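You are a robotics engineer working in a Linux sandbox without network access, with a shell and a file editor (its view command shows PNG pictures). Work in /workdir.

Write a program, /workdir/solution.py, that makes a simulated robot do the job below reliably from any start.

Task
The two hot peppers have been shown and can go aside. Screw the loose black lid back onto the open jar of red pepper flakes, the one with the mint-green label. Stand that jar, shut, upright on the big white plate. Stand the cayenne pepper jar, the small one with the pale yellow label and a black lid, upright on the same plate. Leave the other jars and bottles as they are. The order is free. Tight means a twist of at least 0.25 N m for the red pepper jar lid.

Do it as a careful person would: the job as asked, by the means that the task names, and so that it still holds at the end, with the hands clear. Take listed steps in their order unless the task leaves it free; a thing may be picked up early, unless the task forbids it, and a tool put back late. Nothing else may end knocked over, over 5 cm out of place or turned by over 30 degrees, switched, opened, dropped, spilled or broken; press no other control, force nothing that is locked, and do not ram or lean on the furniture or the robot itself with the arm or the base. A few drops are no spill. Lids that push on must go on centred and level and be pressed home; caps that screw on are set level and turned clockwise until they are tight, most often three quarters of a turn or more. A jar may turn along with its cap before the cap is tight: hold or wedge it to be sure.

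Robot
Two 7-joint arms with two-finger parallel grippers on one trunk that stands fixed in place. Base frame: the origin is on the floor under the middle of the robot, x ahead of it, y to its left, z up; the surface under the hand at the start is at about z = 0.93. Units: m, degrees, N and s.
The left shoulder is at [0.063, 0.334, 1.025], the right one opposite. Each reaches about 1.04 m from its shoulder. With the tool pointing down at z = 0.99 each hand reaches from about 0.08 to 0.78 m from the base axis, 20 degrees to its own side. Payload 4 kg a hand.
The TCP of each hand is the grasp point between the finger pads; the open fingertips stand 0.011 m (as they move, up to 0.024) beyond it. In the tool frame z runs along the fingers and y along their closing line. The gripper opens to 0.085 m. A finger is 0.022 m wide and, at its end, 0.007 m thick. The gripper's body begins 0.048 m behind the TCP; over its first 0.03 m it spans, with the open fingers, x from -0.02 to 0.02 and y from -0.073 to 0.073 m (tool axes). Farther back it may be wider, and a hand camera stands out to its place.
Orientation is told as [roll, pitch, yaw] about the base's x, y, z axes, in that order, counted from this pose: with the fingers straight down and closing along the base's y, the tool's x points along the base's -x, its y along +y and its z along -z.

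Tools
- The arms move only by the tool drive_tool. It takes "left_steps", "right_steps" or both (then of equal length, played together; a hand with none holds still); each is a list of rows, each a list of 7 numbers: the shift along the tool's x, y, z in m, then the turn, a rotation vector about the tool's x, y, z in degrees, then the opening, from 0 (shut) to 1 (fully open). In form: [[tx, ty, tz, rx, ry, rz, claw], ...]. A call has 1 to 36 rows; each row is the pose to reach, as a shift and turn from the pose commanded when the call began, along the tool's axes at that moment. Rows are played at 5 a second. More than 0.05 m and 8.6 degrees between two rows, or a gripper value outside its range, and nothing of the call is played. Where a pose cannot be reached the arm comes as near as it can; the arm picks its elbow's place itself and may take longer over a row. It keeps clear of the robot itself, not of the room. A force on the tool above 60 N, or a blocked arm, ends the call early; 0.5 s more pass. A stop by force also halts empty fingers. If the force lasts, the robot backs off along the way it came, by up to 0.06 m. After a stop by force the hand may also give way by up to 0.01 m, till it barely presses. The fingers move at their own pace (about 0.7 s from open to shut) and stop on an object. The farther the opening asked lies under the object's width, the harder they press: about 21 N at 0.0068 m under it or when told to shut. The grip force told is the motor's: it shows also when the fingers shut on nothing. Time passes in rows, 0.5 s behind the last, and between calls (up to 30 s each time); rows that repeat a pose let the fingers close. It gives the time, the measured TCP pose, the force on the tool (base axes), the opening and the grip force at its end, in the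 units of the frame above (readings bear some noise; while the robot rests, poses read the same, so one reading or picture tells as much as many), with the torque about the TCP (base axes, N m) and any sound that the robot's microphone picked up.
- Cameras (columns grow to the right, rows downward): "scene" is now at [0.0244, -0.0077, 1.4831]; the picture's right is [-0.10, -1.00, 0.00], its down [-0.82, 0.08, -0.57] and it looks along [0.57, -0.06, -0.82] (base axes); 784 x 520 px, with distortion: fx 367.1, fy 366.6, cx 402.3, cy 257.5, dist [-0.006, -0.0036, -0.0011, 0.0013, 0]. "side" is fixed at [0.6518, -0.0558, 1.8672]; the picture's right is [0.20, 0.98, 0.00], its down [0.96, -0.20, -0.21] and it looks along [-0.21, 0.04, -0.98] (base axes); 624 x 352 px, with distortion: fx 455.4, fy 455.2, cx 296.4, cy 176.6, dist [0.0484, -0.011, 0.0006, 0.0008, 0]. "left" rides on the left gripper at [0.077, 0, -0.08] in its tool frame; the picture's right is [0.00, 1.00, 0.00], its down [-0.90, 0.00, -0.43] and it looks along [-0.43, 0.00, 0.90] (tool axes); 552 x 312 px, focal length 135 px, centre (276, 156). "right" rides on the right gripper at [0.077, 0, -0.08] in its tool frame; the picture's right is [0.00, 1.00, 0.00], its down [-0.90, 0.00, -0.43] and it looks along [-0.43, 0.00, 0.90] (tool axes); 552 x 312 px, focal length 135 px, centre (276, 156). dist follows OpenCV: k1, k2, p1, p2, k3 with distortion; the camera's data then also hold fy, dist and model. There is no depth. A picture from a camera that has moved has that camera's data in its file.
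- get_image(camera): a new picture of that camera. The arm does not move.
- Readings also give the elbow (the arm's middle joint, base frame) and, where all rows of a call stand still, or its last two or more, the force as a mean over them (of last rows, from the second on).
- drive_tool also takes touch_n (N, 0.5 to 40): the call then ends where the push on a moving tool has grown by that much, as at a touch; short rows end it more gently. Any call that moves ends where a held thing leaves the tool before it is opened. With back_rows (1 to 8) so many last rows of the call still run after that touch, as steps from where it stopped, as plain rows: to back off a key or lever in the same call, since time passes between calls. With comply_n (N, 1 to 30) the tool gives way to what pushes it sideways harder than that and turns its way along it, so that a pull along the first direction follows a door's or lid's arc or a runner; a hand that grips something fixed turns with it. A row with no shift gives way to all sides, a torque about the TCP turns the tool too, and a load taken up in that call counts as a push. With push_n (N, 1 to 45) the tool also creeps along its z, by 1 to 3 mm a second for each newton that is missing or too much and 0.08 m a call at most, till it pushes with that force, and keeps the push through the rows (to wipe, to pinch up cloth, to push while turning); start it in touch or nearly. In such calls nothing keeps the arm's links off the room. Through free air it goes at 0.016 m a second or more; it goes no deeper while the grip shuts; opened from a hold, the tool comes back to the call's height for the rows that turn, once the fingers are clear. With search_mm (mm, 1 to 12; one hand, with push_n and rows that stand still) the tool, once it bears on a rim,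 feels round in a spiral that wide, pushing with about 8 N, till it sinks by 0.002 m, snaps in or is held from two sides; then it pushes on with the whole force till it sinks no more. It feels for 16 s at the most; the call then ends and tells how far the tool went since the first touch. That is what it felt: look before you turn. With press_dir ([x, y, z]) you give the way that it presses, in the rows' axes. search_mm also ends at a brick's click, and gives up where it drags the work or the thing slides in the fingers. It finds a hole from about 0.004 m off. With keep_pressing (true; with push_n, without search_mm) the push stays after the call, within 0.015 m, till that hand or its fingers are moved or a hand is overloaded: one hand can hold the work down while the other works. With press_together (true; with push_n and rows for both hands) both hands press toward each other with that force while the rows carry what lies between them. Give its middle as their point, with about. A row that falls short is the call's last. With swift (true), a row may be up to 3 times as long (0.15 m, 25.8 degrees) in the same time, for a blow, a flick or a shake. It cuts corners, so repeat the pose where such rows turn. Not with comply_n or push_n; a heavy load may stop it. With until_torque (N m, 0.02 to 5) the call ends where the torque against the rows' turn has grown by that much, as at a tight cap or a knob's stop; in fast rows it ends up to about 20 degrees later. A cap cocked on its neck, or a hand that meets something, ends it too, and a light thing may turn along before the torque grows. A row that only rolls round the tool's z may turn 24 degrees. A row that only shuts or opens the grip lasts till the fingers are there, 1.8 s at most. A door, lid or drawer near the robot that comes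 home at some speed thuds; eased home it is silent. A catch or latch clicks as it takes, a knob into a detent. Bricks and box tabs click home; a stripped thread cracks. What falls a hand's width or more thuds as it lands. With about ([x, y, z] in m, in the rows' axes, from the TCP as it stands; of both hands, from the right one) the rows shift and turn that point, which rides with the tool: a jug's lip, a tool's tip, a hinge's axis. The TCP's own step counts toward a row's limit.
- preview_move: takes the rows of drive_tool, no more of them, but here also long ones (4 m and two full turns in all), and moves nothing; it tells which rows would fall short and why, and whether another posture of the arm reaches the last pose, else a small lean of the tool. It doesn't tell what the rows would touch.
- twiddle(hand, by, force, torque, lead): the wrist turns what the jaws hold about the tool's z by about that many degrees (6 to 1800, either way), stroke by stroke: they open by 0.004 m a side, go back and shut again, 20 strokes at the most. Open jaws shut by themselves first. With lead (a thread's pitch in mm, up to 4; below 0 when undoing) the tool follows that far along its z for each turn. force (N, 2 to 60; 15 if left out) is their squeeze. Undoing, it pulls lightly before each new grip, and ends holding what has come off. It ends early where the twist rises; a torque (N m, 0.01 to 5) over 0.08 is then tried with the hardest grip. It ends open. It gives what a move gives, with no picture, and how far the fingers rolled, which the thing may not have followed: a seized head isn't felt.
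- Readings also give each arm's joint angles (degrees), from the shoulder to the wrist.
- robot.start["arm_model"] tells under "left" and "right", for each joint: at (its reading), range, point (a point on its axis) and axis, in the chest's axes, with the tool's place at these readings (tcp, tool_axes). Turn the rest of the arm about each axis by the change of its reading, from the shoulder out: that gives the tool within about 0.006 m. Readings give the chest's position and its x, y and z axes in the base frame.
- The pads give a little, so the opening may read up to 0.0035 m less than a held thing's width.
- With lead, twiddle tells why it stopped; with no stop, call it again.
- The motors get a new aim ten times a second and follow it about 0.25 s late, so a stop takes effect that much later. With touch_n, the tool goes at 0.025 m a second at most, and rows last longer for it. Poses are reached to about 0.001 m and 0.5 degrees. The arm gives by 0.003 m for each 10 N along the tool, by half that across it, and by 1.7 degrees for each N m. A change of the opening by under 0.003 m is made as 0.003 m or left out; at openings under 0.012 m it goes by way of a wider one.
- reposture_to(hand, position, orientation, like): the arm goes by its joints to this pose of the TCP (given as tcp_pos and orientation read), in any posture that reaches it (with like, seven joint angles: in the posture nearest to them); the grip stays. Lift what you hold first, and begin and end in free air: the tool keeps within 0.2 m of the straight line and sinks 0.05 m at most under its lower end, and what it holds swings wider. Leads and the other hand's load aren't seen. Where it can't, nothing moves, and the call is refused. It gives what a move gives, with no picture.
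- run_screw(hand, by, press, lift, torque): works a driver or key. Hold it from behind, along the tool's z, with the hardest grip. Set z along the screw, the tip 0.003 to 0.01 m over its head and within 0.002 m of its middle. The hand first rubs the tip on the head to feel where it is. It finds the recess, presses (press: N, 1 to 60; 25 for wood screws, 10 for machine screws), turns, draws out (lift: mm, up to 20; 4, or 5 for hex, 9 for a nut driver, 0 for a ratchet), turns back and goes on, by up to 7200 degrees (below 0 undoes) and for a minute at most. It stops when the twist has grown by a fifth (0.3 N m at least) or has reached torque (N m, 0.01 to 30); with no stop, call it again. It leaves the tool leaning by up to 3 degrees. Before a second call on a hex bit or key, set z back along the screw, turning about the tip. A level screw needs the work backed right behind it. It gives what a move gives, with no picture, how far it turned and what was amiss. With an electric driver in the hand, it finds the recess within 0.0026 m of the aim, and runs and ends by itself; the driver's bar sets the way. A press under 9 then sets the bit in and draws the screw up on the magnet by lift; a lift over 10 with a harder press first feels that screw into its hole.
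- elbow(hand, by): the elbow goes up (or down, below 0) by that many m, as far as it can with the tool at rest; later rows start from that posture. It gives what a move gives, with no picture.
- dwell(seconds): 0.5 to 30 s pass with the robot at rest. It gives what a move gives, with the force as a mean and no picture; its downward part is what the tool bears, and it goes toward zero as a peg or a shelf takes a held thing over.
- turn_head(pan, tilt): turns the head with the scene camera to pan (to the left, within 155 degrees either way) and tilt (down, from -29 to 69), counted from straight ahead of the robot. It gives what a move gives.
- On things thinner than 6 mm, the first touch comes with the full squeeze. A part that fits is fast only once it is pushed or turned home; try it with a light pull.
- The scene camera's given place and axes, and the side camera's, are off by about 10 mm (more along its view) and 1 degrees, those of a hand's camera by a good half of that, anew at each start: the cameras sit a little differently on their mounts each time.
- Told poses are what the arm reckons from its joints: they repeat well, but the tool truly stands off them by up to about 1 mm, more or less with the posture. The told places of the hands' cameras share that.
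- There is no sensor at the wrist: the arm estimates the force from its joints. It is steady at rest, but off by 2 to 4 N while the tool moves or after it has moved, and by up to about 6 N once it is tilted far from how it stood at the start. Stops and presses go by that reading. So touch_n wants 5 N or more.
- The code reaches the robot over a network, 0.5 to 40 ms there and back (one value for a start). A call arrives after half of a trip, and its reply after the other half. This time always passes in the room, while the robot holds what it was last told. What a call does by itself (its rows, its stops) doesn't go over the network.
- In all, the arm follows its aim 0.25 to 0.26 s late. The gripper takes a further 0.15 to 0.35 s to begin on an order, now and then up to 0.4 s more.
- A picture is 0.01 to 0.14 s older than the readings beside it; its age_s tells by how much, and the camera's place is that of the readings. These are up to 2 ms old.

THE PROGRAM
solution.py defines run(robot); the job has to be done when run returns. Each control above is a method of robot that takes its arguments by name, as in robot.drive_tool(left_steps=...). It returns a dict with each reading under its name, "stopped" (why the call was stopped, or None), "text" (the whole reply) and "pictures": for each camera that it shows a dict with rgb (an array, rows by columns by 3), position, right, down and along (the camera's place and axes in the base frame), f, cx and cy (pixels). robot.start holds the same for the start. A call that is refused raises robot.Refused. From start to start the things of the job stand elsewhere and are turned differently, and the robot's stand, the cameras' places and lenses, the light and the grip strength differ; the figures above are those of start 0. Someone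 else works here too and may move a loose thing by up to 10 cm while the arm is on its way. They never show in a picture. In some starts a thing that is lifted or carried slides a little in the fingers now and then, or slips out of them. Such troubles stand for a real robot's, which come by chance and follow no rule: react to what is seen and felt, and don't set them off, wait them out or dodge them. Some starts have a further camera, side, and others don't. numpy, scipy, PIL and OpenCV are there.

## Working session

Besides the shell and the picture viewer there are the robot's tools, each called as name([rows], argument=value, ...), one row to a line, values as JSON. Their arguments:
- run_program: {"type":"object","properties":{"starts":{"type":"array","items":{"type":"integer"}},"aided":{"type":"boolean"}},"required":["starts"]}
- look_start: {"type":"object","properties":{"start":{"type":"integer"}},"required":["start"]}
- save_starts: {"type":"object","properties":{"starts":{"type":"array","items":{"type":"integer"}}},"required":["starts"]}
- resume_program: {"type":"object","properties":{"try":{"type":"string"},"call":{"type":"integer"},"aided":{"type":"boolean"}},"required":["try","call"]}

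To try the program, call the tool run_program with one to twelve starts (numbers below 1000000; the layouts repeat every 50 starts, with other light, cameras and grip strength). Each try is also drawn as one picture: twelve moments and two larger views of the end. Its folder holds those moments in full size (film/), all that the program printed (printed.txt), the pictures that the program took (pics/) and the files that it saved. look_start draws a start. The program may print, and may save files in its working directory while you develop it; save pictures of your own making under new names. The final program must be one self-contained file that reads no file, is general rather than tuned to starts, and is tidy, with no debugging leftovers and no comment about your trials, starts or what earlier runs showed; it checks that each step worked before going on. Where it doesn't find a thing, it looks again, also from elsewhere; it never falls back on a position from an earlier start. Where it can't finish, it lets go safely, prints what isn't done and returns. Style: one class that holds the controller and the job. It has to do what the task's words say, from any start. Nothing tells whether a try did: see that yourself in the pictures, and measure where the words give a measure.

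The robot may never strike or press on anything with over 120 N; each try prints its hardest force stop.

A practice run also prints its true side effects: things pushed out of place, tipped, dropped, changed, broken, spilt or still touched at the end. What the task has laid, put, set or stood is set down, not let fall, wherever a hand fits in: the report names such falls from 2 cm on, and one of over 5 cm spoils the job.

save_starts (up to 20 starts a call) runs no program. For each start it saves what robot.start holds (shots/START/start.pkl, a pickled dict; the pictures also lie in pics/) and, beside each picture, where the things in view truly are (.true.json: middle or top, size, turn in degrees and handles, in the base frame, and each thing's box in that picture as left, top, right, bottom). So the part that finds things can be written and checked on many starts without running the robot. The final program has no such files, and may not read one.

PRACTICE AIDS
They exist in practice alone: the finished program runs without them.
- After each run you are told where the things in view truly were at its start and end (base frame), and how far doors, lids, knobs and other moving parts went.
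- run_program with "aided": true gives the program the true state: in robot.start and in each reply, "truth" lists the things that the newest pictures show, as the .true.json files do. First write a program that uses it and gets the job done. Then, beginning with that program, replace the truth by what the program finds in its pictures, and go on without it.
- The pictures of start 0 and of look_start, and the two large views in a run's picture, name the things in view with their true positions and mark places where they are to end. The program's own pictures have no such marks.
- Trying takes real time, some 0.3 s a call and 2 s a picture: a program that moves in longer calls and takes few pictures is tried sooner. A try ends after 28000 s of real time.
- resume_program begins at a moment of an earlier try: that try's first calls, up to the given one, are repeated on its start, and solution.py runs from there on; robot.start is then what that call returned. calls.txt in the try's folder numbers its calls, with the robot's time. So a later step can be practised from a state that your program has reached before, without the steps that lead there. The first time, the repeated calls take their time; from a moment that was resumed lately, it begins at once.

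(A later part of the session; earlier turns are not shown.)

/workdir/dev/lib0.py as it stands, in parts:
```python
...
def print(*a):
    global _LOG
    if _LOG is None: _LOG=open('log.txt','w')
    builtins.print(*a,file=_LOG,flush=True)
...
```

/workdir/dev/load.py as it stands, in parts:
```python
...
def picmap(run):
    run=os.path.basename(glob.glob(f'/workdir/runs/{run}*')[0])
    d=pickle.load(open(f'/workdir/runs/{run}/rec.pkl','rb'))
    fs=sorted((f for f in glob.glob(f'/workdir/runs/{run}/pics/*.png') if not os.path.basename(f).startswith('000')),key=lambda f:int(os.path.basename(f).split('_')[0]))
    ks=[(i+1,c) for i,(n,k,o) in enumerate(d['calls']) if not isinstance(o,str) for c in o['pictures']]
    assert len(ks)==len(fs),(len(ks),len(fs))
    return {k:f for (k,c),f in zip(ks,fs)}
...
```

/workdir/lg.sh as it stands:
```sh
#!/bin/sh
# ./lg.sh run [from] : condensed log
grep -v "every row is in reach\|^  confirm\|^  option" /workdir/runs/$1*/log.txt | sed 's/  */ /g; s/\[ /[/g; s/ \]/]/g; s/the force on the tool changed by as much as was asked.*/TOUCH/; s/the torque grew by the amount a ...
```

```bash
cd /workdir && grep -n "confirm\|TROUBLE\|locate\|^take" runs/017_start104*/log.txt | sed 's/  */ /g' | cut -c1-160 | sed -n 1,100p; ls runs/017_start104*/ ; cat dev/t12.py; cat dev/load.py
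```

```text
6: locate plate [ 0.4166 -0.2541 0.93 ] [0. 0. 1.] 0.65
7: locate red pepper jar [ 0.6641 -0.0191 0.93 ] [0. 0. 1.] 0.48
8: locate cayenne jar [0.6099 0.2575 0.93 ] [0. 0. 1.] 0.6
9: locate lid [0.5503 0.1297 0.93 ] [0. 0. 1.] 0.86
17:take 48.9 right red pepper jar [ 0.6641 -0.0191 0.985 -30. 75. 0. ]
19: confirm red pepper jar ['right', 'scene'] [ 0.6631 -0.0187 0.93 ] 0.46
20: confirm plate ['right', 'scene'] [ 0.4243 -0.2671 0.93 ] 0.39
21: locate plate [ 0.4525 -0.2771 0.93 ] [0. 0. 1.] 0.38
22: confirm red pepper jar ['right', 'scene'] [ 0.6631 -0.0187 0.93 ] 0.46
23: confirm cayenne jar ['right', 'scene'] [0.6103 0.2585 0.93 ] 0.29
24: confirm red pepper jar ['right'] [ 0.6651 -0.0191 0.93 ] 0.54
31: confirm plate ['right', 'scene'] [ 0.4143 -0.2481 0.93 ] 0.31
32: locate plate [ 0.5534 -0.2684 0.93 ] [0. 0. 1.] 0.22
33: confirm cayenne jar ['right', 'scene'] [0.6076 0.2578 0.93 ] 0.62
36: confirm plate ['right', 'scene'] [ 0.4169 -0.2514 0.93 ] 0.27
37: locate plate [ 0.5286 -0.2918 0.93 ] [0. 0. 1.] 0.27
38: confirm cayenne jar ['right', 'scene'] [0.6079 0.2582 0.93 ] 0.64
43: confirm red pepper jar ['right', 'scene'] [ 0.5752 -0.0475 0.93 ] 0.45
58:take 104.2 right red pepper jar [ 0.5775 -0.0475 0.985 -30. 75. 0. ]
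60: confirm red pepper jar ['right', 'scene'] [ 0.5795 -0.0512 0.93 ] 0.36
61: confirm plate ['right', 'scene'] [ 0.4243 -0.2647 0.93 ] 0.54
62: confirm red pepper jar ['right', 'scene'] [ 0.5795 -0.0512 0.93 ] 0.36
63: confirm cayenne jar ['right', 'scene'] [0.6073 0.2582 0.93 ] 0.64
64: confirm red pepper jar ['right'] [ 0.5768 -0.0478 0.93 ] 0.55
72: confirm plate ['right', 'scene'] [ 0.4296 -0.2701 0.93 ] 0.16
73: locate plate [ 0.4875 -0.2768 0.93 ] [0. 0. 1.] 0.32
74: confirm cayenne jar ['right', 'scene'] [0.6079 0.2582 0.93 ] 0.64
79: confirm red pepper jar ['right', 'scene'] [ 0.5265 -0.0472 0.93 ] 0.46
88:take 140.6 right red pepper jar [ 0.5275 -0.0475 0.985 -30. 75. 0. ]
90: confirm red pepper jar ['right', 'scene'] [ 0.5315 -0.0482 0.93 ] 0.4
91: confirm plate ['right', 'scene'] [ 0.4239 -0.2677 0.93 ] 0.51
92: confirm red pepper jar ['right', 'scene'] [ 0.5315 -0.0482 0.93 ] 0.4
93: confirm cayenne jar ['right', 'scene'] [0.6073 0.2578 0.93 ] 0.62
94: confirm red pepper jar ['right'] [ 0.5272 -0.0472 0.93 ] 0.54
97:take 155.3 left lid [0.5503 0.1297 0.954 0. 0. 0. ]
99: confirm lid ['left', 'scene'] [0.5509 0.1287 0.93 ] 0.59
100: confirm plate ['left', 'scene'] [ 0.4193 -0.2611 0.93 ] 0.73
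101: confirm cayenne jar ['left', 'scene'] [0.6106 0.2575 0.93 ] 0.61
102: confirm lid ['left'] [0.5516 0.1294 0.93 ] 0.56
109: confirm plate ['left', 'scene'] [ 0.4169 -0.2521 0.93 ] 0.08
110: locate plate [ 0.3934 -0.2677 0.93 ] [0. 0. 1.] 0.11
111: confirm cayenne jar ['left', 'scene'] [0.6083 0.2582 0.93 ] 0.63
112:TROUBLE 171.2 the lid has shifted in the fingers
116: confirm plate ['scene', 'left', 'right'] [ 0.4166 -0.2547 0.93 ] 0.91
117: confirm red pepper jar ['scene', 'left', 'right'] [ 0.5283 -0.0473 0.93 ] 0.51
118: confirm cayenne jar ['scene', 'left', 'right'] [0.6103 0.2592 0.93 ] 0.64
119: confirm lid ['scene', 'left', 'right'] [0.5489 0.1291 0.93 ] 0.82
122: confirm lid ['left', 'scene'] [0.5499 0.1287 0.93 ] 0.81
123: confirm plate ['left', 'scene'] [ 0.4173 -0.2541 0.93 ] 0.89
124: confirm red pepper jar ['left', 'scene'] [ 0.528 -0.0477 0.93 ] 0.48
125: confirm cayenne jar ['left', 'scene'] [0.6103 0.2578 0.93 ] 0.63
126: confirm lid ['left'] [0.5503 0.1284 0.93 ] 0.79
137:take 213.3 right red pepper jar [ 0.5283 -0.0477 0.985 -30. 75. 0. ]
139: confirm red pepper jar ['right', 'scene'] [ 0.531 -0.0487 0.93 ] 0.38
140: confirm plate ['right', 'scene'] [ 0.4256 -0.2674 0.93 ] 0.51
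141: confirm red pepper jar ['right', 'scene'] [ 0.531 -0.0487 0.93 ] 0.38
142: confirm cayenne jar ['right', 'scene'] [0.6076 0.2578 0.93 ] 0.62
143:TROUBLE 219.2 something has been moved
145: confirm plate ['scene', 'left', 'right'] [ 0.4169 -0.2544 0.93 ] 0.9
146: confirm red pepper jar ['scene', 'left', 'right'] [ 0.527 -0.0473 0.93 ] 0.49
147: confirm cayenne jar ['scene', 'left', 'right'] [0.6099 0.2588 0.93 ] 0.63
148: confirm lid ['scene', 'left', 'right'] [0.5489 0.1291 0.93 ] 0.83
156:take 226.6 right red pepper jar [ 0.531 -0.0487 0.985 -30. 75. 0. ]
158: confirm red pepper jar ['right', 'scene'] [ 0.531 -0.0487 0.93 ] 0.39
159: confirm plate ['right', 'scene'] [ 0.4256 -0.2674 0.93 ] 0.5
160: confirm red pepper jar ['right', 'scene'] [ 0.531 -0.0487 0.93 ] 0.39
161: confirm cayenne jar ['right', 'scene'] [0.6073 0.2578 0.93 ] 0.62
162:TROUBLE 232.9 something has been moved
164: confirm plate ['scene', 'left', 'right'] [ 0.4169 -0.2544 0.93 ] 0.91
165: confirm red pepper jar ['scene', 'left', 'right'] [ 0.5273 -0.0477 0.93 ] 0.5
166: confirm cayenne jar ['scene', 'left', 'right'] [0.6086 0.2578 0.93 ] 0.65
167: confirm lid ['scene', 'left', 'right'] [0.5489 0.1287 0.93 ] 0.83
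175:take 240.1 right red pepper jar [ 0.531 -0.0487 0.99 75. 75. 0. ]
177: confirm red pepper jar ['right', 'scene'] [ 0.5273 -0.0477 0.93 ] 0.52
178: confirm plate ['right', 'scene'] [ 0.4166 -0.2534 0.93 ] 0.96
179: confirm red pepper jar ['right', 'scene'] [ 0.5273 -0.0477 0.93 ] 0.52
180: confirm cayenne jar ['right', 'scene'] [0.6106 0.2588 0.93 ] 0.68
181: confirm red pepper jar ['right'] [ 0.5277 -0.0473 0.93 ] 0.56
184:take 254.3 left lid [ 0.5503 0.1284 0.954 75. 0. 0. ]
186: confirm lid ['left', 'scene'] [0.5503 0.1287 0.93 ] 0.82
187: confirm plate ['left', 'scene'] [ 0.4146 -0.2541 0.93 ] 0.98
188: confirm cayenne jar ['left', 'scene'] [0.6086 0.2582 0.93 ] 0.57
189: confirm lid ['left'] [0.5513 0.1281 0.93 ] 0.8
197: confirm plate ['left', 'scene'] [ 0.4146 -0.2537 0.93 ] 0.98
198: confirm cayenne jar ['left', 'scene'] [0.5986 0.2582 0.93 ] 0.0
199: locate cayenne jar [0.4712 0.1982 0.93 ] [0. 0. 1.] 0.1
202: confirm plate ['left', 'scene'] [ 0.4146 -0.2541 0.93 ] 0.98
203: confirm cayenne jar ['left', 'scene'] [0.6083 0.2582 0.93 ] 0.6
206: confirm plate ['left', 'scene'] [ 0.4146 -0.2541 0.93 ] 0.98
207: confirm cayenne jar ['left', 'scene'] [0.6083 0.2582 0.93 ] 0.63
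208:TROUBLE 271.8 the lid has shifted in the fingers
212: confirm plate ['scene', 'left', 'right'] [ 0.4169 -0.2541 0.93 ] 0.91
213: confirm red pepper jar ['scene', 'left', 'right'] [ 0.5282 -0.0471 0.93 ] 0.5
214: confirm cayenne jar ['scene', 'left', 'right'] [0.6099 0.2588 0.93 ] 0.65
215: confirm lid ['scene', 'left', 'right'] [0.5507 0.1312 0.93 ] 0.82
218: confirm lid ['left', 'scene'] [0.552 0.1308 0.93 ] 0.77
219: confirm plate ['left', 'scene'] [ 0.4173 -0.2541 0.93 ] 0.9
220: confirm red pepper jar ['left', 'scene'] [ 0.5319 -0.0468 0.93 ] 0.48
221: confirm cayenne jar ['left', 'scene'] [0.6103 0.2568 0.93 ] 0.62
222: confirm lid ['left'] [0.553 0.1305 0.93 ] 0.8
calls.txt
film
film.png
log.txt
pics
printed.txt
rec.pkl
solution.py
import sys;sys.path.insert(0,'dev')
from load import *
g=src();g['dbg']=lambda *a:None
J,V=surveyed(g,sys.argv[1])
out=[];M=picmap(sys.argv[1])
for c in map(int,sys.argv[3:]):
    c=min(k for k in M if k>=c)
    v=at(J,c);im=v.rgb[...,::-1]*(0.5+0.5*v.clear[...,None])
    out.append(np.hstack([cv2.resize(x,(552,330)) for x in (im,np.repeat(v.colours[sys.argv[2]][...,None],3,2)*255)]))
out=np.vstack(out) if len(out)<4 else np.hstack([np.vstack(out[:len(out)//2]),np.vstack(out[len(out)//2:])])
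cv2.imwrite('pics/v.png',cv2.resize(out.astype(np.uint8),None,fx=.75,fy=.75,interpolation=cv2.INTER_AREA))
import pickle,json,glob,sys,time,os
import numpy as np,cv2
np.set_printoptions(precision=3,suppress=True,linewidth=170)
def src(*names):
    g={}
    for n in sorted(glob.glob('/workdir/src/*.py')):
        if not names or os.path.basename(n)[0] in names: exec(compile(open(n).read(),n,'exec'),g)
    return g
def truth(s):
    T={}
    for f in glob.glob(f'/workdir/shots/{s%50}/pics/*.true.json'):
        for t in json.load(open(f))['things']: T[t['name']]=t
    return T
def covers(g,state,arms):
    from scipy.spatial.transform import Rotation
    C=[]
    for h in ('left','right'):
        R=Rotation.from_euler('xyz',state[h+'_orientation'],degrees=True).as_matrix()@g['FINGERS_DOWN']
        C+=[(h,k,p.reshape(-1,3)@R.T+state[h+'_tcp_pos']) for k,p in enumerate(g['hand_parts'](state[h+'_width']))]
        P=g['forward'](arms[h],np.radians([state[h+'_joint angles']]))[2][0];cube=g['combine'](*[(-.045,.045)]*3)
        C+=[(h,20,np.r_[P[a]+cube,P[b]+cube]) for a,b in ((1,3),(3,5),(5,6))]
    return C
def views(g,run,skip=()):
    d=pickle.load(open(f'/workdir/runs/{run}/data.pkl','rb'))
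    arms={h:g['make_arm'](d['start']['arm_model'][h],np.array(d['start']['chest position'])) for h in ('left','right')}
    M={c:np.zeros(6) for c in ('left','right','scene')}
    V=[g['make_view'](v['cam'],v,M[v['cam']],[c for h,k,c in covers(g,v['state'],arms) if h!=v['cam'] or k<7]) for i,v in enumerate(d['views']) if v['cam']!='side' and i not in skip]
    return V,M,d
def picmap(run):
    run=os.path.basename(glob.glob(f'/workdir/runs/{run}*')[0])
    d=pickle.load(open(f'/workdir/runs/{run}/rec.pkl','rb'))
    fs=sorted((f for f in glob.glob(f'/workdir/runs/{run}/pics/*.png') if not os.path.basename(f).startswith('000')),key=lambda f:int(os.path.basename(f).split('_')[0]))
    ks=[(i+1,c) for i,(n,k,o) in enumerate(d['calls']) if not isinstance(o,str) for c in o['pictures']]
    assert len(ks)==len(fs),(len(ks),len(fs))
    return {k:f for (k,c),f in zip(ks,fs)}
class Replay:
    replay=1
    class Refused(Exception): pass
    class End(BaseException): pass
    def __init__(s,run,strict=False):
        d=pickle.load(open(f'/workdir/runs/{run}/rec.pkl','rb'));s.start=d['start'];s.calls=d['calls'];s.i=0;s.run=run
        s.pics={i+1:f'/workdir/runs/{run}/pics/{i+1:03d}_{k.get("camera")}.png' for i,(n,k,o) in enumerate(s.calls)} if run.startswith('011') else picmap(run)
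        if not run.startswith('011'):
            s.start['pictures']={c:dict(json.load(open(f'/workdir/runs/{run}/pics/000_{c}.json')),rgb=cv2.imread(f'/workdir/runs/{run}/pics/000_{c}.png')[...,::-1]) for c in ('left','right')}
    def __getattr__(s,name):
        def call(**kw):
            if s.i>=len(s.calls): raise s.End()
            n,k,o=s.calls[s.i];s.i+=1
            if n!=name or k.get('camera')!=kw.get('camera'): print('DIVERGED',s.i,n,name); raise s.End()
            if isinstance(o,str): raise s.Refused(o)
            return dict(o,pictures={c:dict(p,rgb=cv2.imread(s.pics[s.i])[...,::-1]) for c,p in o['pictures'].items()})
        return call
CLUT=[(0.372,-0.144,.03,.277),(0.322,-0.211,.03,.27),(0.312,-0.041,.035,.21),(0.453,-0.086,.036,.122),(0.459,-0.009,.028,.27),(0.464,0.054,.025,.27),(0.428,0.167,.024,.105),(0.392,0.216,.022,.115),(0.522,0.215,.025,.125),(0.522,0.15,.024,.105),(0.412,0.321,.024,.12),(0.515,0.354,.024,.114),(0.523,0.29,.025,.165),(0.337,0.26,.024,.11),(0.593,0.215,.028,.074),(0.5,-0.159,.02,.075),(0.47,-0.159,.02,.075),(0.53,-0.159,.02,.075)]
def clutter(s):
    T=truth(s);C=np.array(CLUT)
    if s%50 not in (9,44):
        salt=T['seasoned salt jar cap']['centre'][:2] if 'seasoned salt jar cap' in T else (0.657,-0.165)
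        C[:,:2]=np.array(salt)+[0.593,0.215]-C[:,:2]
    return C
def survey(g,run,fresh=False):
    r=Replay(run);J=g['PepperJob'](r)
    import itertools
    V=[]
    for n,k,o in r.calls[:41]:
        if n=='get_image':
            r.i=[c[2] is o for c in r.calls].index(True);V.append(J.view(k['camera']))
            if len(V)==25:break
        else:J.reading=o
    f=f'/tmp/cal_{run}.pkl'
    if os.path.exists(f) and not fresh:
        for c,m in pickle.load(open(f,'rb')).items():J.mounts[c][:]=m
    else:
        g['calibrate'](V,J.mounts);pickle.dump(J.mounts,open(f,'wb'))
    for v in V:g['mask_robot'](v,3)
    return J,V
def runs(n): return sorted(os.path.basename(x) for x in glob.glob(f'/workdir/runs/{n}_*'))
def num(run): return int(run.split('start')[1])
def surveyed(g,run,fresh=False):
    """controller after the first survey of a recorded run"""
    run=os.path.basename(glob.glob(f'/workdir/runs/{run}*')[0])
    r=Replay(run);J=g['PepperJob'](r)
    V=[J.view(h,r.start['pictures'][h]) for h in ('left','right')]
    for i,(n,k,o) in enumerate(r.calls):
        if isinstance(o,str) or n=='preview_move':continue
        if n=='get_image':
            r.i=i;V.append(J.view(k['camera']))
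            if k['camera']=='scene':break
        else:J.reading=o
    f=f'/tmp/cal_{run}.pkl';cal=g['calibrate']
    if os.path.exists(f) and not fresh:
        for c,m in pickle.load(open(f,'rb')).items():J.mounts[c][:]=m
        g['calibrate']=lambda *a:True
    J.survey(V);g['calibrate']=cal
    pickle.dump(J.mounts,open(f,'wb'))
    return J,V
def at(J,call):
    """view of a get_image call, with the readings set"""
    r=J.robot
    J.reading=[o for n,k,o in r.calls[:call] if not isinstance(o,str) and n not in('preview_move','get_image')][-1]
    r.i=call-1;return J.look(r.calls[call-1][1]['camera'])[0]
def true_at(J,call):
    T={}
    for n,k,o in J.robot.calls[:call]:
        if n=='get_image' and o.get('truth'):
            tr=o['truth'];T.update({t['name']:t for t in (tr['things'] if isinstance(tr,dict) else tr)})
    return T
```

```bash
cd /workdir && python3 - <<'E'
import sys;sys.path.insert(0,'dev')
from load import *
M=picmap('017_start104');print([ (k,os.path.basename(f)) for k,f in M.items() if 160<k<200 or 135<k<145 or 220<k<234])
E
python3 dev/t12.py 017_start104 white 177 178 141 142
```

```text
[(138, '156_left.png'), (141, '160_left.png'), (142, '161_scene.png'), (161, '182_scene.png'), (163, '184_left.png'), (176, '198_right.png'), (177, '199_scene.png'), (182, '204_scene.png'), (183, '205_left.png'), (184, '206_right.png'), (189, '211_right.png'), (190, '212_scene.png'), (195, '217_scene.png'), (196, '218_left.png'), (197, '219_right.png'), (221, '243_left.png'), (224, '246_left.png'), (225, '247_scene.png'), (227, '249_left.png'), (228, '250_scene.png'), (230, '252_left.png'), (231, '253_scene.png')]
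```

View /workdir/pics/v.png

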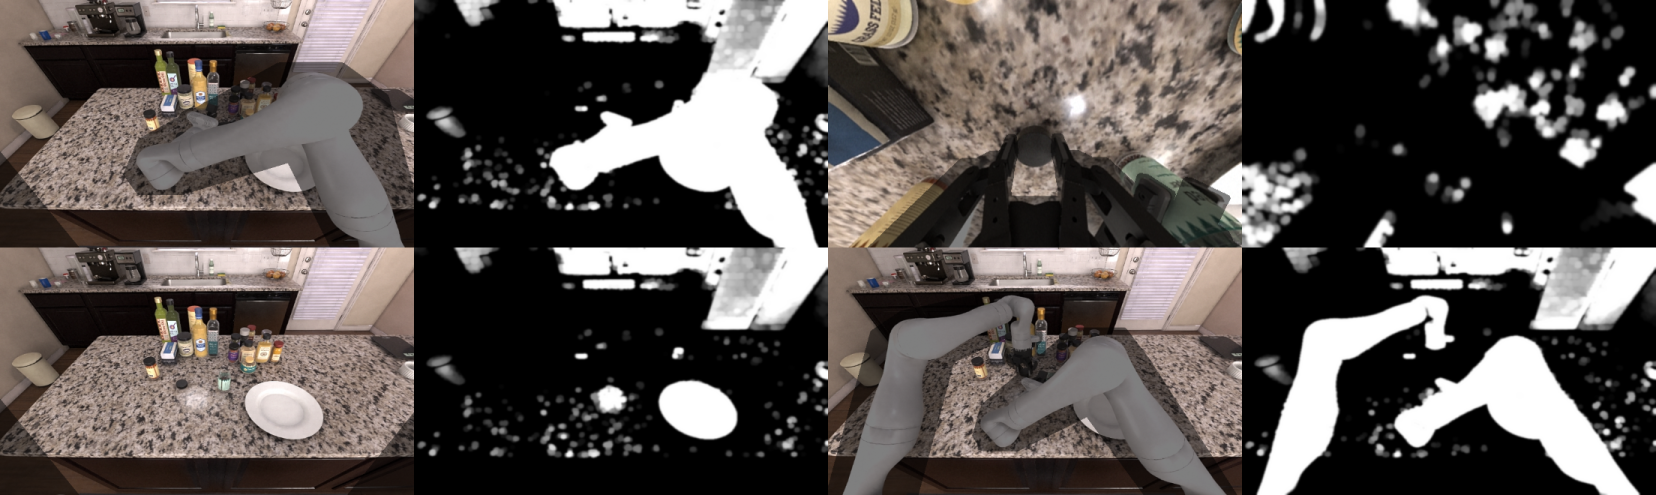

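```bash
cd /workdir && sed -n 44,58p runs/017_start104*/log.txt | sed 's/  */ /g' | cut -c1-330; echo; sed -n 226,300p runs/017_start104*/log.txt | grep "rehearse\|! call\|capping" | sed 's/  */ /g' | cut -c1-300 | head -50
```

```text
 ! call 82 None ['every row is in reach']
 rehearse left [ 0.5775 -0.0475 0.985 0. 75. 0. ] inf
 rehearse left [ 0.5775 -0.0475 0.985 -45. 75. 0. ] inf
 rehearse left [ 0.5775 -0.0475 0.99 0. 75. 0. ] inf
 rehearse left [ 0.5775 -0.0475 0.99 -45. 75. 0. ] inf
 rehearse left [ 0.5775 -0.0475 0.985 -60. 75. 0. ] 0.09
 ! call 85 None ['every row is in reach']
capping 104.2 1.22 left [ 0.5775 -0.0475 0.985 -60. 75. 0. ]
shift 104.2 red pepper jar [[0.58, -0.05, 0.22], [0.58, 0.0, 0.35], [0.53, -0.05, 0.15], [0.63, -0.05, 0.73], [0.53, 0.0, 0.28], [0.58, -0.1, 0.24], [0.48, -0.02, 0.53], [0.63, 0.05, 0.39]]
 rehearse left [ 0.5775 -0.0475 0.985 -45. 75. 0. ] inf
 rehearse left [ 0.5775 -0.0475 0.985 0. 75. 0. ] inf
 rehearse right [ 0.5775 -0.0475 0.985 -30. 75. 0. ] 0.22
 ! call 86 None ['every row is in reach']
 option right [ 0.5775 -0.0475 0.985 -30. 75. 0. ] 0.0 0.24 to [ 0.5775 -0.0475 0.985 -30. 75. 0. ] rise 0.007
take 104.2 right red pepper jar [ 0.5775 -0.0475 0.985 -30. 75. 0. ]

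 rehearse left [ 0.5286 -0.0465 0.985 -75. 75. 0. ] 0.01
 ! call 263 None ['every row is in reach']
 rehearse left [ 0.5286 -0.0465 0.985 -45. 75. 0. ] inf
 rehearse left [ 0.5286 -0.0465 0.99 -45. 75. 0. ] 0.06
 ! call 264 None ['every row is in reach']
capping 320.6 0.45 left [ 0.5286 -0.0465 0.99 -45. 75. 0. ]
 ! call 265 None ['every row is in reach']
 ! call 278 None ['every row is in reach']
 rehearse left [ 0.5283 -0.0483 0.985 -75. 75. 0. ] 0.0
 ! call 283 None ['every row is in reach']
 rehearse left [ 0.5283 -0.0483 0.985 -45. 75. 0. ] inf
 rehearse left [ 0.5283 -0.0483 0.99 -45. 75. 0. ] inf
 rehearse left [ 0.5283 -0.0483 0.985 -30. 75. 0. ] inf
 rehearse left [ 0.5283 -0.0483 0.99 -30. 75. 0. ] inf
 rehearse right [ 0.5283 -0.0483 0.99 75. 75. 0. ] 0.14
 ! call 284 None ['every row is in reach']
 rehearse right [ 0.5283 -0.0483 0.99 60. 75. 0. ] 0.24
 ! call 285 None ['every row is in reach']
capping 343.3 0.94 right [ 0.5283 -0.0483 0.99 60. 75. 0. ]
 rehearse left [ 0.5283 -0.0483 0.985 -75. 75. 0. ] 0.05
 ! call 286 None ['every row is in reach']
 ! call 287 None ['every row is in reach']
 ! call 299 None ['every row is in reach']
 ! call 304 368.7 ["stopped in row 7 (left hand): the force on the tool changed by as much as was asked; the commanded pose now lies on the row's line, as far along as the tool got"]
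 ! call 307 None ['every row is in reach']
 ! call 311 None ['every row is in reach']
 rehearse left [ 0.5525 -0.0975 0.985 -45. 75. 0. ] inf
 rehearse left [ 0.5525 -0.0975 0.985 -75. 75. 0. ] 0.05
 ! call 313 None ['every row is in reach']
 rehearse left [ 0.5525 -0.0975 0.99 -45. 75. 0. ] inf
capping 379.2 1.18 left [ 0.5525 -0.0975 0.985 -75. 75. 0. ]
 rehearse left [ 0.5525 -0.0975 0.985 -45. 75. 0. ] inf
 rehearse left [ 0.5525 -0.0975 0.99 -120. 60. 0. ] 0.12
 ! call 314 None ['every row is in reach']
```

```bash
cd /workdir && ./lg.sh 017_start63 1 170 | grep -v "rehearse\|creep\|locate" | head -120
```

```text
 TRUE 7 RP ([0.654, -0.005, 0.982], 0) -34.0
 TRUE 7 dinner plate ([0.348, 0.064, 0.942], 0) 88.0
 TRUE 7 CAY ([0.585, 0.293, 0.982], 0) 163.0
 TRUE 7 RP lid ([0.55, 0.13, 0.938], 0) -90.0
 TRUE 7 CAY lid ([0.585, 0.293, 1.029], 0) 163.0
survey 52.2 {'left': [-2.7, -0.1, -8.5, 0.0, -0.2, 0.0], 'right': [-4.8, 1.8, -1.9, -0.0, -0.0, -0.2], 'scene': [5.2, 11.8, 3.5, 0.6, -0.5, -1.2]}
capping 52.2 inf None None
shift 52.2 RP [[0.6, 0.0, 0.31], [0.63, -0.05, 0.73], [0.63, 0.05, 0.46], [0.58, -0.05, 1.25], [0.55, 0.0, 0.17], [0.65, 0.1, 0.78], [0.55, -0.1, 1.18], [0.58, 0.05, 0.25
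take 52.2 left RP [0.6523 -0.0038 0.985 30. 75. 0.]
 TRUE 68 RP ([0.653, -0.003, 0.982], 0) -32.0
 gripped [0.6513 -0.0036 0.9849 30.0967 75.2 0.] 0.0473 26.9 seen [0.6516 -0.0038 0.93] in hand [0.6523 -0.0008 0.93] 0.46 [44.8 57.4 -21.1 74. 94.3 89.3 -128.6]
 hold [0.6513 -0.0036 0.9849 30.0967 75.2 0.] 0.0473 0.29 0.37 [-0.003 -0.003 0.]
carry 87.1 [0.6513 -0.0036 0.9849 30.0967 75.2 0. 0.6264 -0.0009 0.9919 30.0967 75.2 0. 0.6015 0.0019 0.9849 30.0967 75.2 0.] rise 0.007
 TRUE 71 RP ([0.603, 0.003, 0.989], 0) -32.0
 hold [0.6017 0.002 0.9923 30.1 75.1 0.] 0.0473 0.37 0.43 [-0.006 -0.003 0.]
 ! call 74 92.2 ["stopped in row 7 (left hand): TOUCH
 down 92.2 True [0.6016 0.0014 0.9851 30. 75.2 0.] [0.6015 0.0019 0.9849 30.0967 75.2 0.]
 TRUE 79 RP ([0.603, 0.002, 0.982], 0) -32.0
capping 106.3 0.31 right [0.6025 0.0025 0.985 75. 75. 0.]
take 106.3 right RP [0.6025 0.0025 0.985 75. 75. 0.]
 TRUE 99 RP ([0.602, 0.003, 0.982], 0) -31.0
 gripped [0.6026 0.0048 0.9853 75.2762 75.0011 0.] 0.0473 26.8 seen [0.6032 0.0042 0.93] in hand [0.6023 0.0048 0.93] 0.62 [-7.5 46.5 -20.2 101.4 -91.8 53.8 146.4]
 hold [0.6026 0.0048 0.9853 75.2762 75.0011 0.] 0.0473 0.59 0.63 [-0.003 -0.001 0.]
take 122.6 left lid [0.5486 0.1318 0.954 75. 0. 0.]
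 TRUE 110 RP lid ([0.548, 0.13, 0.938], 0) -90.0
 gripped [0.5484 0.1315 0.9543 74.8998 0.1 0.] 0.0486 26.9 seen [0.5486 0.1315 0.93] in hand [0.5462 0.1333 0.93] 0.7 [14.7 34.4 -12.8 76.8 7.8 69.5 -102.9]
 hold [0.5484 0.1315 0.9543 74.8998 0.1 0.] 0.0486 0.59 0.64 [0. 0.001 1.5]
carry 133.2 [0.5484 0.1315 0.9543 74.8998 0.1 0. 0.5754 0.128 0.9613 74.9499 0.05 0. 0.6024 0.0046 1.063 75. 0. 0.] rise 0.119
 TRUE 113 RP lid ([0.586, 0.075, 0.948], 0) -90.0
 hold [0.5864 0.0764 0.9634 74.8998 0.1 0.] 0.0486 0.56 0.56 [0. 0. 0.]
 TRUE 116 RP lid ([0.589, 0.064, 1.042], 0) -90.0
 hold [0.5898 0.0653 1.0575 74.9 0.1 0.] 0.0486 0.3 0.49 [-0.006 0.006 0.]
TROUBLE 137.7 the lid has shifted in the fingers
 ! call 120 146.8 ["stopped in row 12 (left hand): TOUCH
 TRUE 134 RP lid ([0.549, 0.136, 0.938], 0) -85.0
 ! call 142 174.6 ["stopped in row 9 (left hand): TOUCH
 felt True [0.5496 0.1376 0.9699 -0.1007 0.4 0.] [0.5489 0.1381 0.9708 0. 0. 0.]
capping 181.5 0.33 right [0.6024 0.0046 0.985 30. 75. 0.]
take 181.5 right RP [0.6024 0.0046 0.985 30. 75. 0.]
 TRUE 162 RP ([0.601, 0.004, 0.982], 0) -31.0
 gripped [0.6021 0.0035 0.9844 29.9138 74.9004 0.] 0.0473 26.6 seen [0.6014 0.0033 0.93] in hand [0.6024 0.0048 0.93] 0.66 [7. 42.6 -36.4 126.3 -12.6 -61.5 28.]
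 hold [0.6021 0.0035 0.9844 29.9138 74.9004 0.] 0.0473 0.53 0.68 [-0.0045 -0.003 -1.5]
take 195.2 left lid [0.5489 0.1381 0.954 45. 0. 0.]
 TRUE 165 RP ([0.601, 0.003, 0.982], 0) -31.0
 TRUE 174 RP lid ([0.548, 0.138, 0.938], 0) -86.0
 gripped [0.5485 0.1381 0.9532 45.0002 -0.1 0.] 0.0483 26.4 seen [0.5479 0.1374 0.93] in hand [0.5466 0.1379 0.93] 0.7 [13.4 34.3 -13.5 77.4 8. 69.2 -72.5]
 hold [0.5485 0.1381 0.9532 45.0002 -0.1 0.] 0.0483 0.62 0.62 [0. 0. 0.]
carry 206.2 [0.5485 0.1381 0.9532 45.0002 -0.1 0. 0.5754 0.1908 0.9602 27.5001 -0.05 0. 0.6022 0.0035 1.063 30. 0. 0.] rise 0.119
 TRUE 177 RP ([0.601, 0.004, 0.982], 0) -31.0
 TRUE 177 RP lid ([0.578, 0.163, 0.945], 1) -102.0
 TRUE 178 RP lid ([0.578, 0.163, 0.946], 1) -102.0
 hold [0.5787 0.1634 0.9603 27.8003 0.2 0.] 0.0483 0.65 0.65 [0. 0. 0.]
 TRUE 180 RP lid ([0.59, 0.085, 1.02], 0) -101.0
 hold [0.5907 0.085 1.0353 28.7997 -0.2 0.] 0.0483 0.63 0.63 [0. 0. 0.]
 TRUE 183 RP ([0.601, 0.003, 0.982], 0) -31.0
 TRUE 183 RP lid ([0.602, 0.004, 1.057], 0) -100.0
 hold [0.603 0.004 1.0723 30.3007 -0.2 0.] 0.0483 0.09 0.14 [0. 0. -4.]
 hover [0.6035 0.0042 1.0617 30.2986 0.2 0.] jar [0.6022 0.0035 0.93] [-0.0011 -0. 0.0232]
 TRUE 187 RP lid ([0.603, 0.004, 1.047], 1) -100.0
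 ! call 190 219.3 ["stopped in row 7 (left hand): TOUCH
 touch [0.6036 0.0037 1.0564 30.3003 -0.1 0.] [1.8, 1.3, -2.2]
 ! call 191 225.6 ['the left tool went since the first touch: [-0.0012, 0.0013, -0.0095]', 'stopped in row 2 (left hand): it sank and bears again, or is held from two sid
 search [0.6018 0.0053 1.0465 29.9016 -0.3 0.]
 stroke 227.8 [0.6018 0.0045 1.046 -10.0007 0.2 0.] 40 False 0.08
 stroke 241.2 [0.601 0.0046 1.0464 -10.1005 0.3 0.] 120 False -0.03
 stroke 256.7 [0.6016 0.0045 1.0446 -9.8009 0.5 0.] 200 False 0.07
 ! call 210 269.9 ['stopped in row 15 (left hand): TORQUE
 stroke 269.9 [0.6009 0.0047 1.0448 16.0995 0.1 0.] 254 True 0.0
 twist 1.17 254.30296705644957
 TRUE 236 RP ([0.601, 0.005, 0.982], 0) -31.0
 TRUE 236 RP lid ([0.601, 0.005, 1.029], 0) -10.0
serve 304.7 RP
take 304.7 left RP [0.6022 0.0035 0.99 -105. 60. 0.]
 gripped [0.6012 0.0055 0.9896 -104.7 60.1 0.] 0.0473 26.5 seen [0.6009 0.0048 0.93] in hand [0.6006 0.0052 0.93] 0.4 [1.6 52.5 -9.5 64.3 -53. 80.1 114.6]
 hold [0.6012 0.0055 0.9896 -104.7 60.1 0.] 0.0473 0.37 0.38 [0. 0. -1.5]
carry 325.5 [0.6012 0.0055 0.9896 -104.7 60.1 0. 0.5178 0.0263 1.0266 -104.7 60.1 0. 0.3143 0.047 0.9961 -104.7 60.1 0.] rise 0.037
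 TRUE 256 RP ([0.521, 0.025, 0.997], 0) -31.0
 TRUE 256 RP lid ([0.52, 0.024, 1.044], 0) -11.0
 hold [0.5209 0.0251 1.0057 -105. 59.6 0.] 0.0473 0.41 0.41 [-0.003 0. 0.]
 TRUE 259 RP ([0.433, 0.034, 1.019], 0) -31.0
 TRUE 259 RP lid ([0.433, 0.034, 1.066], 0) -10.0
 hold [0.4331 0.0345 1.0271 -104.4519 60.5006 0.] 0.0473 0.38 0.41 [-0.003 0. 0.]
 TRUE 262 RP ([0.314, 0.047, 0.999], 0) -31.0
 TRUE 262 RP lid ([0.315, 0.047, 1.047], 0) -11.0
 hold [0.3152 0.0475 1.0079 -104.9068 60.1018 0.] 0.0473 0.41 0.42 [-0.003 0. 0.]
 ! call 265 337.3 ["stopped in row 7 (left hand): TOUCH
 down 337.3 True [0.3145 0.0471 0.9964 -104.4268 60.0002 0.] [0.3143 0.047 0.9961 -104.7 60.1 0.]
 TRUE 270 RP ([0.314, 0.047, 0.988], 0) -31.0
 TRUE 270 RP lid ([0.314, 0.047, 1.035], 0) -10.0
serve 347.2 cayenne jar
take 347.2 left cayenne jar [0.5843 0.2934 0.99 -105. 60. 0.]
 gripped [0.5857 0.2947 0.9896 -105.181 60.203 0.] 0.0476 26.9 seen [0.5856 0.2944 0.93] in hand [0.5847 0.2945 0.93] 0.42 [-30.8 58.3 -25.9 56.1 -30.3 98.9 118.8]
 hold [0.5857 0.2947 0.9896 -105.181 60.203 0.] 0.0476 0.42 0.42 [0. 0. 0.]
carry 365.0 [0.5857 0.2947 0.9896 -105.181 60.203 0. 0.5367 0.2574 0.9966 -112.5905 60.203 0. 0.3676 0.1001 0.9961 -120. 60.203 0.] rise 0.037
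 TRUE 291 CAY ([0.51, 0.233, 0.988], 1) 155.0
 TRUE 291 CAY lid ([0.51, 0.233, 1.035], 1) 155.0
 TRUE 292 CAY ([0.511, 0.233, 0.988], 1) 155.0
 hold [0.5115 0.2348 0.9964 -113.6397 60.2003 0.] 0.0476 0.43 0.43 [0. 0. 0.]
 TRUE 294 CAY ([0.455, 0.181, 1.019], 1) 152.0
 TRUE 294 CAY lid ([0.455, 0.182, 1.066], 1) 152.0
 hold [0.4561 0.183 1.027 -116.4264 60.2002 0.] 0.0476 0.49 0.49 [0. 0. 0.]
 TRUE 297 CAY ([0.367, 0.098, 1.005], 0) 149.0
 TRUE 297 CAY lid ([0.367, 0.098, 1.052], 0) 149.0
 hold [0.3685 0.0995 1.0134 -119.6869 60.4 0.] 0.0476 0.47 0.47 [0. 0. 0.]
 ! call 300 376.3 ["stopped in row 7 (left hand): TOUCH
 down 376.3 True [0.3685 0.0999 0.9963 -120.1058 60.2024 0.] [0.3676 0.1001 0.9961 -120. 60.203 0.]
 TRUE 305 CAY ([0.368, 0.098, 0.988], 0) 148.0
 TRUE 305 CAY lid ([0.368, 0.098, 1.035], 0) 148.0
cpu 47 calls 312
```

```bash
cd /workdir && for r in 017_start13 017_start54 017_start63 014_start4; do echo == $r; grep "creep\|stroke\|twist" runs/$r*/log.txt | sed 's/  */ /g; s/\[ /[/' | awk '{ if ($1=="creep") printf "%s:%s/%s  ", $5, $(NF-1), $NF; else print "\n" $0}' | grep -v '^$' | cut -c1-900; done; cat runs/017_start63*/printed.txt | tail -20
```

```text
== 017_start13
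 stroke 141.6 [0.5274 -0.0714 1.0467 35.1 0. 0. ] 40 False 0.15
 stroke 151.4 [0.5274 -0.0709 1.0455 35.1 0.4 0. ] 120 False 0.27
 stroke 163.7 [0.5274 -0.0711 1.0449 35.0003 -0.1 0. ] 200 False 0.07
 stroke 175.0 [0.5274 -0.0702 1.0447 61.4997 0.2 0. ] 253 True 0.01
110.9:0.27/-0.58  108.4:0.24/-0.61  106.:0.34/-0.66  103.6:0.35/-0.68  100.9:0.42/-0.7  98.7:0.4/-0.71  96.6995:0.74/-1.12  
 twist 0.88 253.3994763951103
== 017_start54
 stroke 414.9 [0.5275 -0.0486 1.0465 -70.2007 0.4 0. ] 40 False 0.04
 stroke 423.4 [0.5271 -0.0481 1.0466 1.5007 0.4 0. ] 49 True 0.0
5.:-0.05/0.29  -0.2:-0.08/0.24  -5.1:-0.07/0.24  -10.1:-0.01/0.25  -15.:-0.11/0.26  -20.1:-0.13/0.24  -25.:0.08/0.25  -30.2:0.19/0.22  -35.2:0.01/0.26  -40.2002:0.05/0.26  -45.:-0.07/0.28  -50.:-0.04/0.27  -55.1:0.04/0.28  -60.1:0.25/0.29  -62.5:0.26/0.28  -65.:0.22/0.27  -67.6:0.12/0.24  -72.6998:0.06/0.36  
 twist 0.06 48.50034906549593
 stroke 466.0 [0.5278 -0.0484 1.0463 -72.6998 -0.1 0. ] 131 False 0.08
 stroke 474.6 [0.5272 -0.0486 1.0448 -69.9986 0.2 0. ] 211 False 0.06
 stroke 486.6 [0.528 -0.0489 1.0443 -27.4 0. 0. ] 248 True -0.06
5.4998:0.18/-0.07  1.:0.31/-0.11  -1.6998:0.28/-0.22  -4.1:0.38/-0.3  -6.3002:0.46/-0.32  -9.1:0.56/-0.37  
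 twist 0.33 247.89808011611333
 stroke 505.7 [0.5274 -0.0482 1.0437 -9.6 0. 0. ] 268 False 0.31
 stroke 511.2 [0.5274 -0.0486 1.0447 8.7 0. 0. ] 269 True -0.02
6.4:0.67/-0.19  
 twist 0.67 269.0979055830995
== 017_start63
 stroke 227.8 [0.6018 0.0045 1.046 -10.0007 0.2 0. ] 40 False 0.08
 stroke 241.2 [0.601 0.0046 1.0464 -10.1005 0.3 0. ] 120 False -0.03
 stroke 256.7 [0.6016 0.0045 1.0446 -9.8009 0.5 0. ] 200 False 0.07
 stroke 269.9 [0.6009 0.0047 1.0448 16.0995 0.1 0. ] 254 True 0.0
65.5:0.24/-0.01  63.1:0.26/-0.05  60.6002:0.16/-0.09  55.8002:0.52/-0.13  53.4:0.4/-0.12  51.7:1.0/-0.64  
 twist 1.17 254.30296705644957
== 014_start4
 stroke 187.2 [0.5272 -0.0475 1.0469 -39.7021 0.4 0. ] 40 False 0.0
 stroke 199.4 [0.527 -0.0477 1.0454 -40.0993 0.4 0. ] 120 False -0.17
 stroke 210.8 [0.5278 -0.048 1.0445 -39.799 0.6 0. ] 200 False -0.01
 stroke 225.1 [0.5275 -0.0482 1.0439 -17.4993 0.4 0. ] 257 True -0.35
35.5993:0.48/-0.69  33.1993:0.56/-0.71  
 twist 0.42 257.498952860399
Trouble: the lid has shifted in the fingers
```

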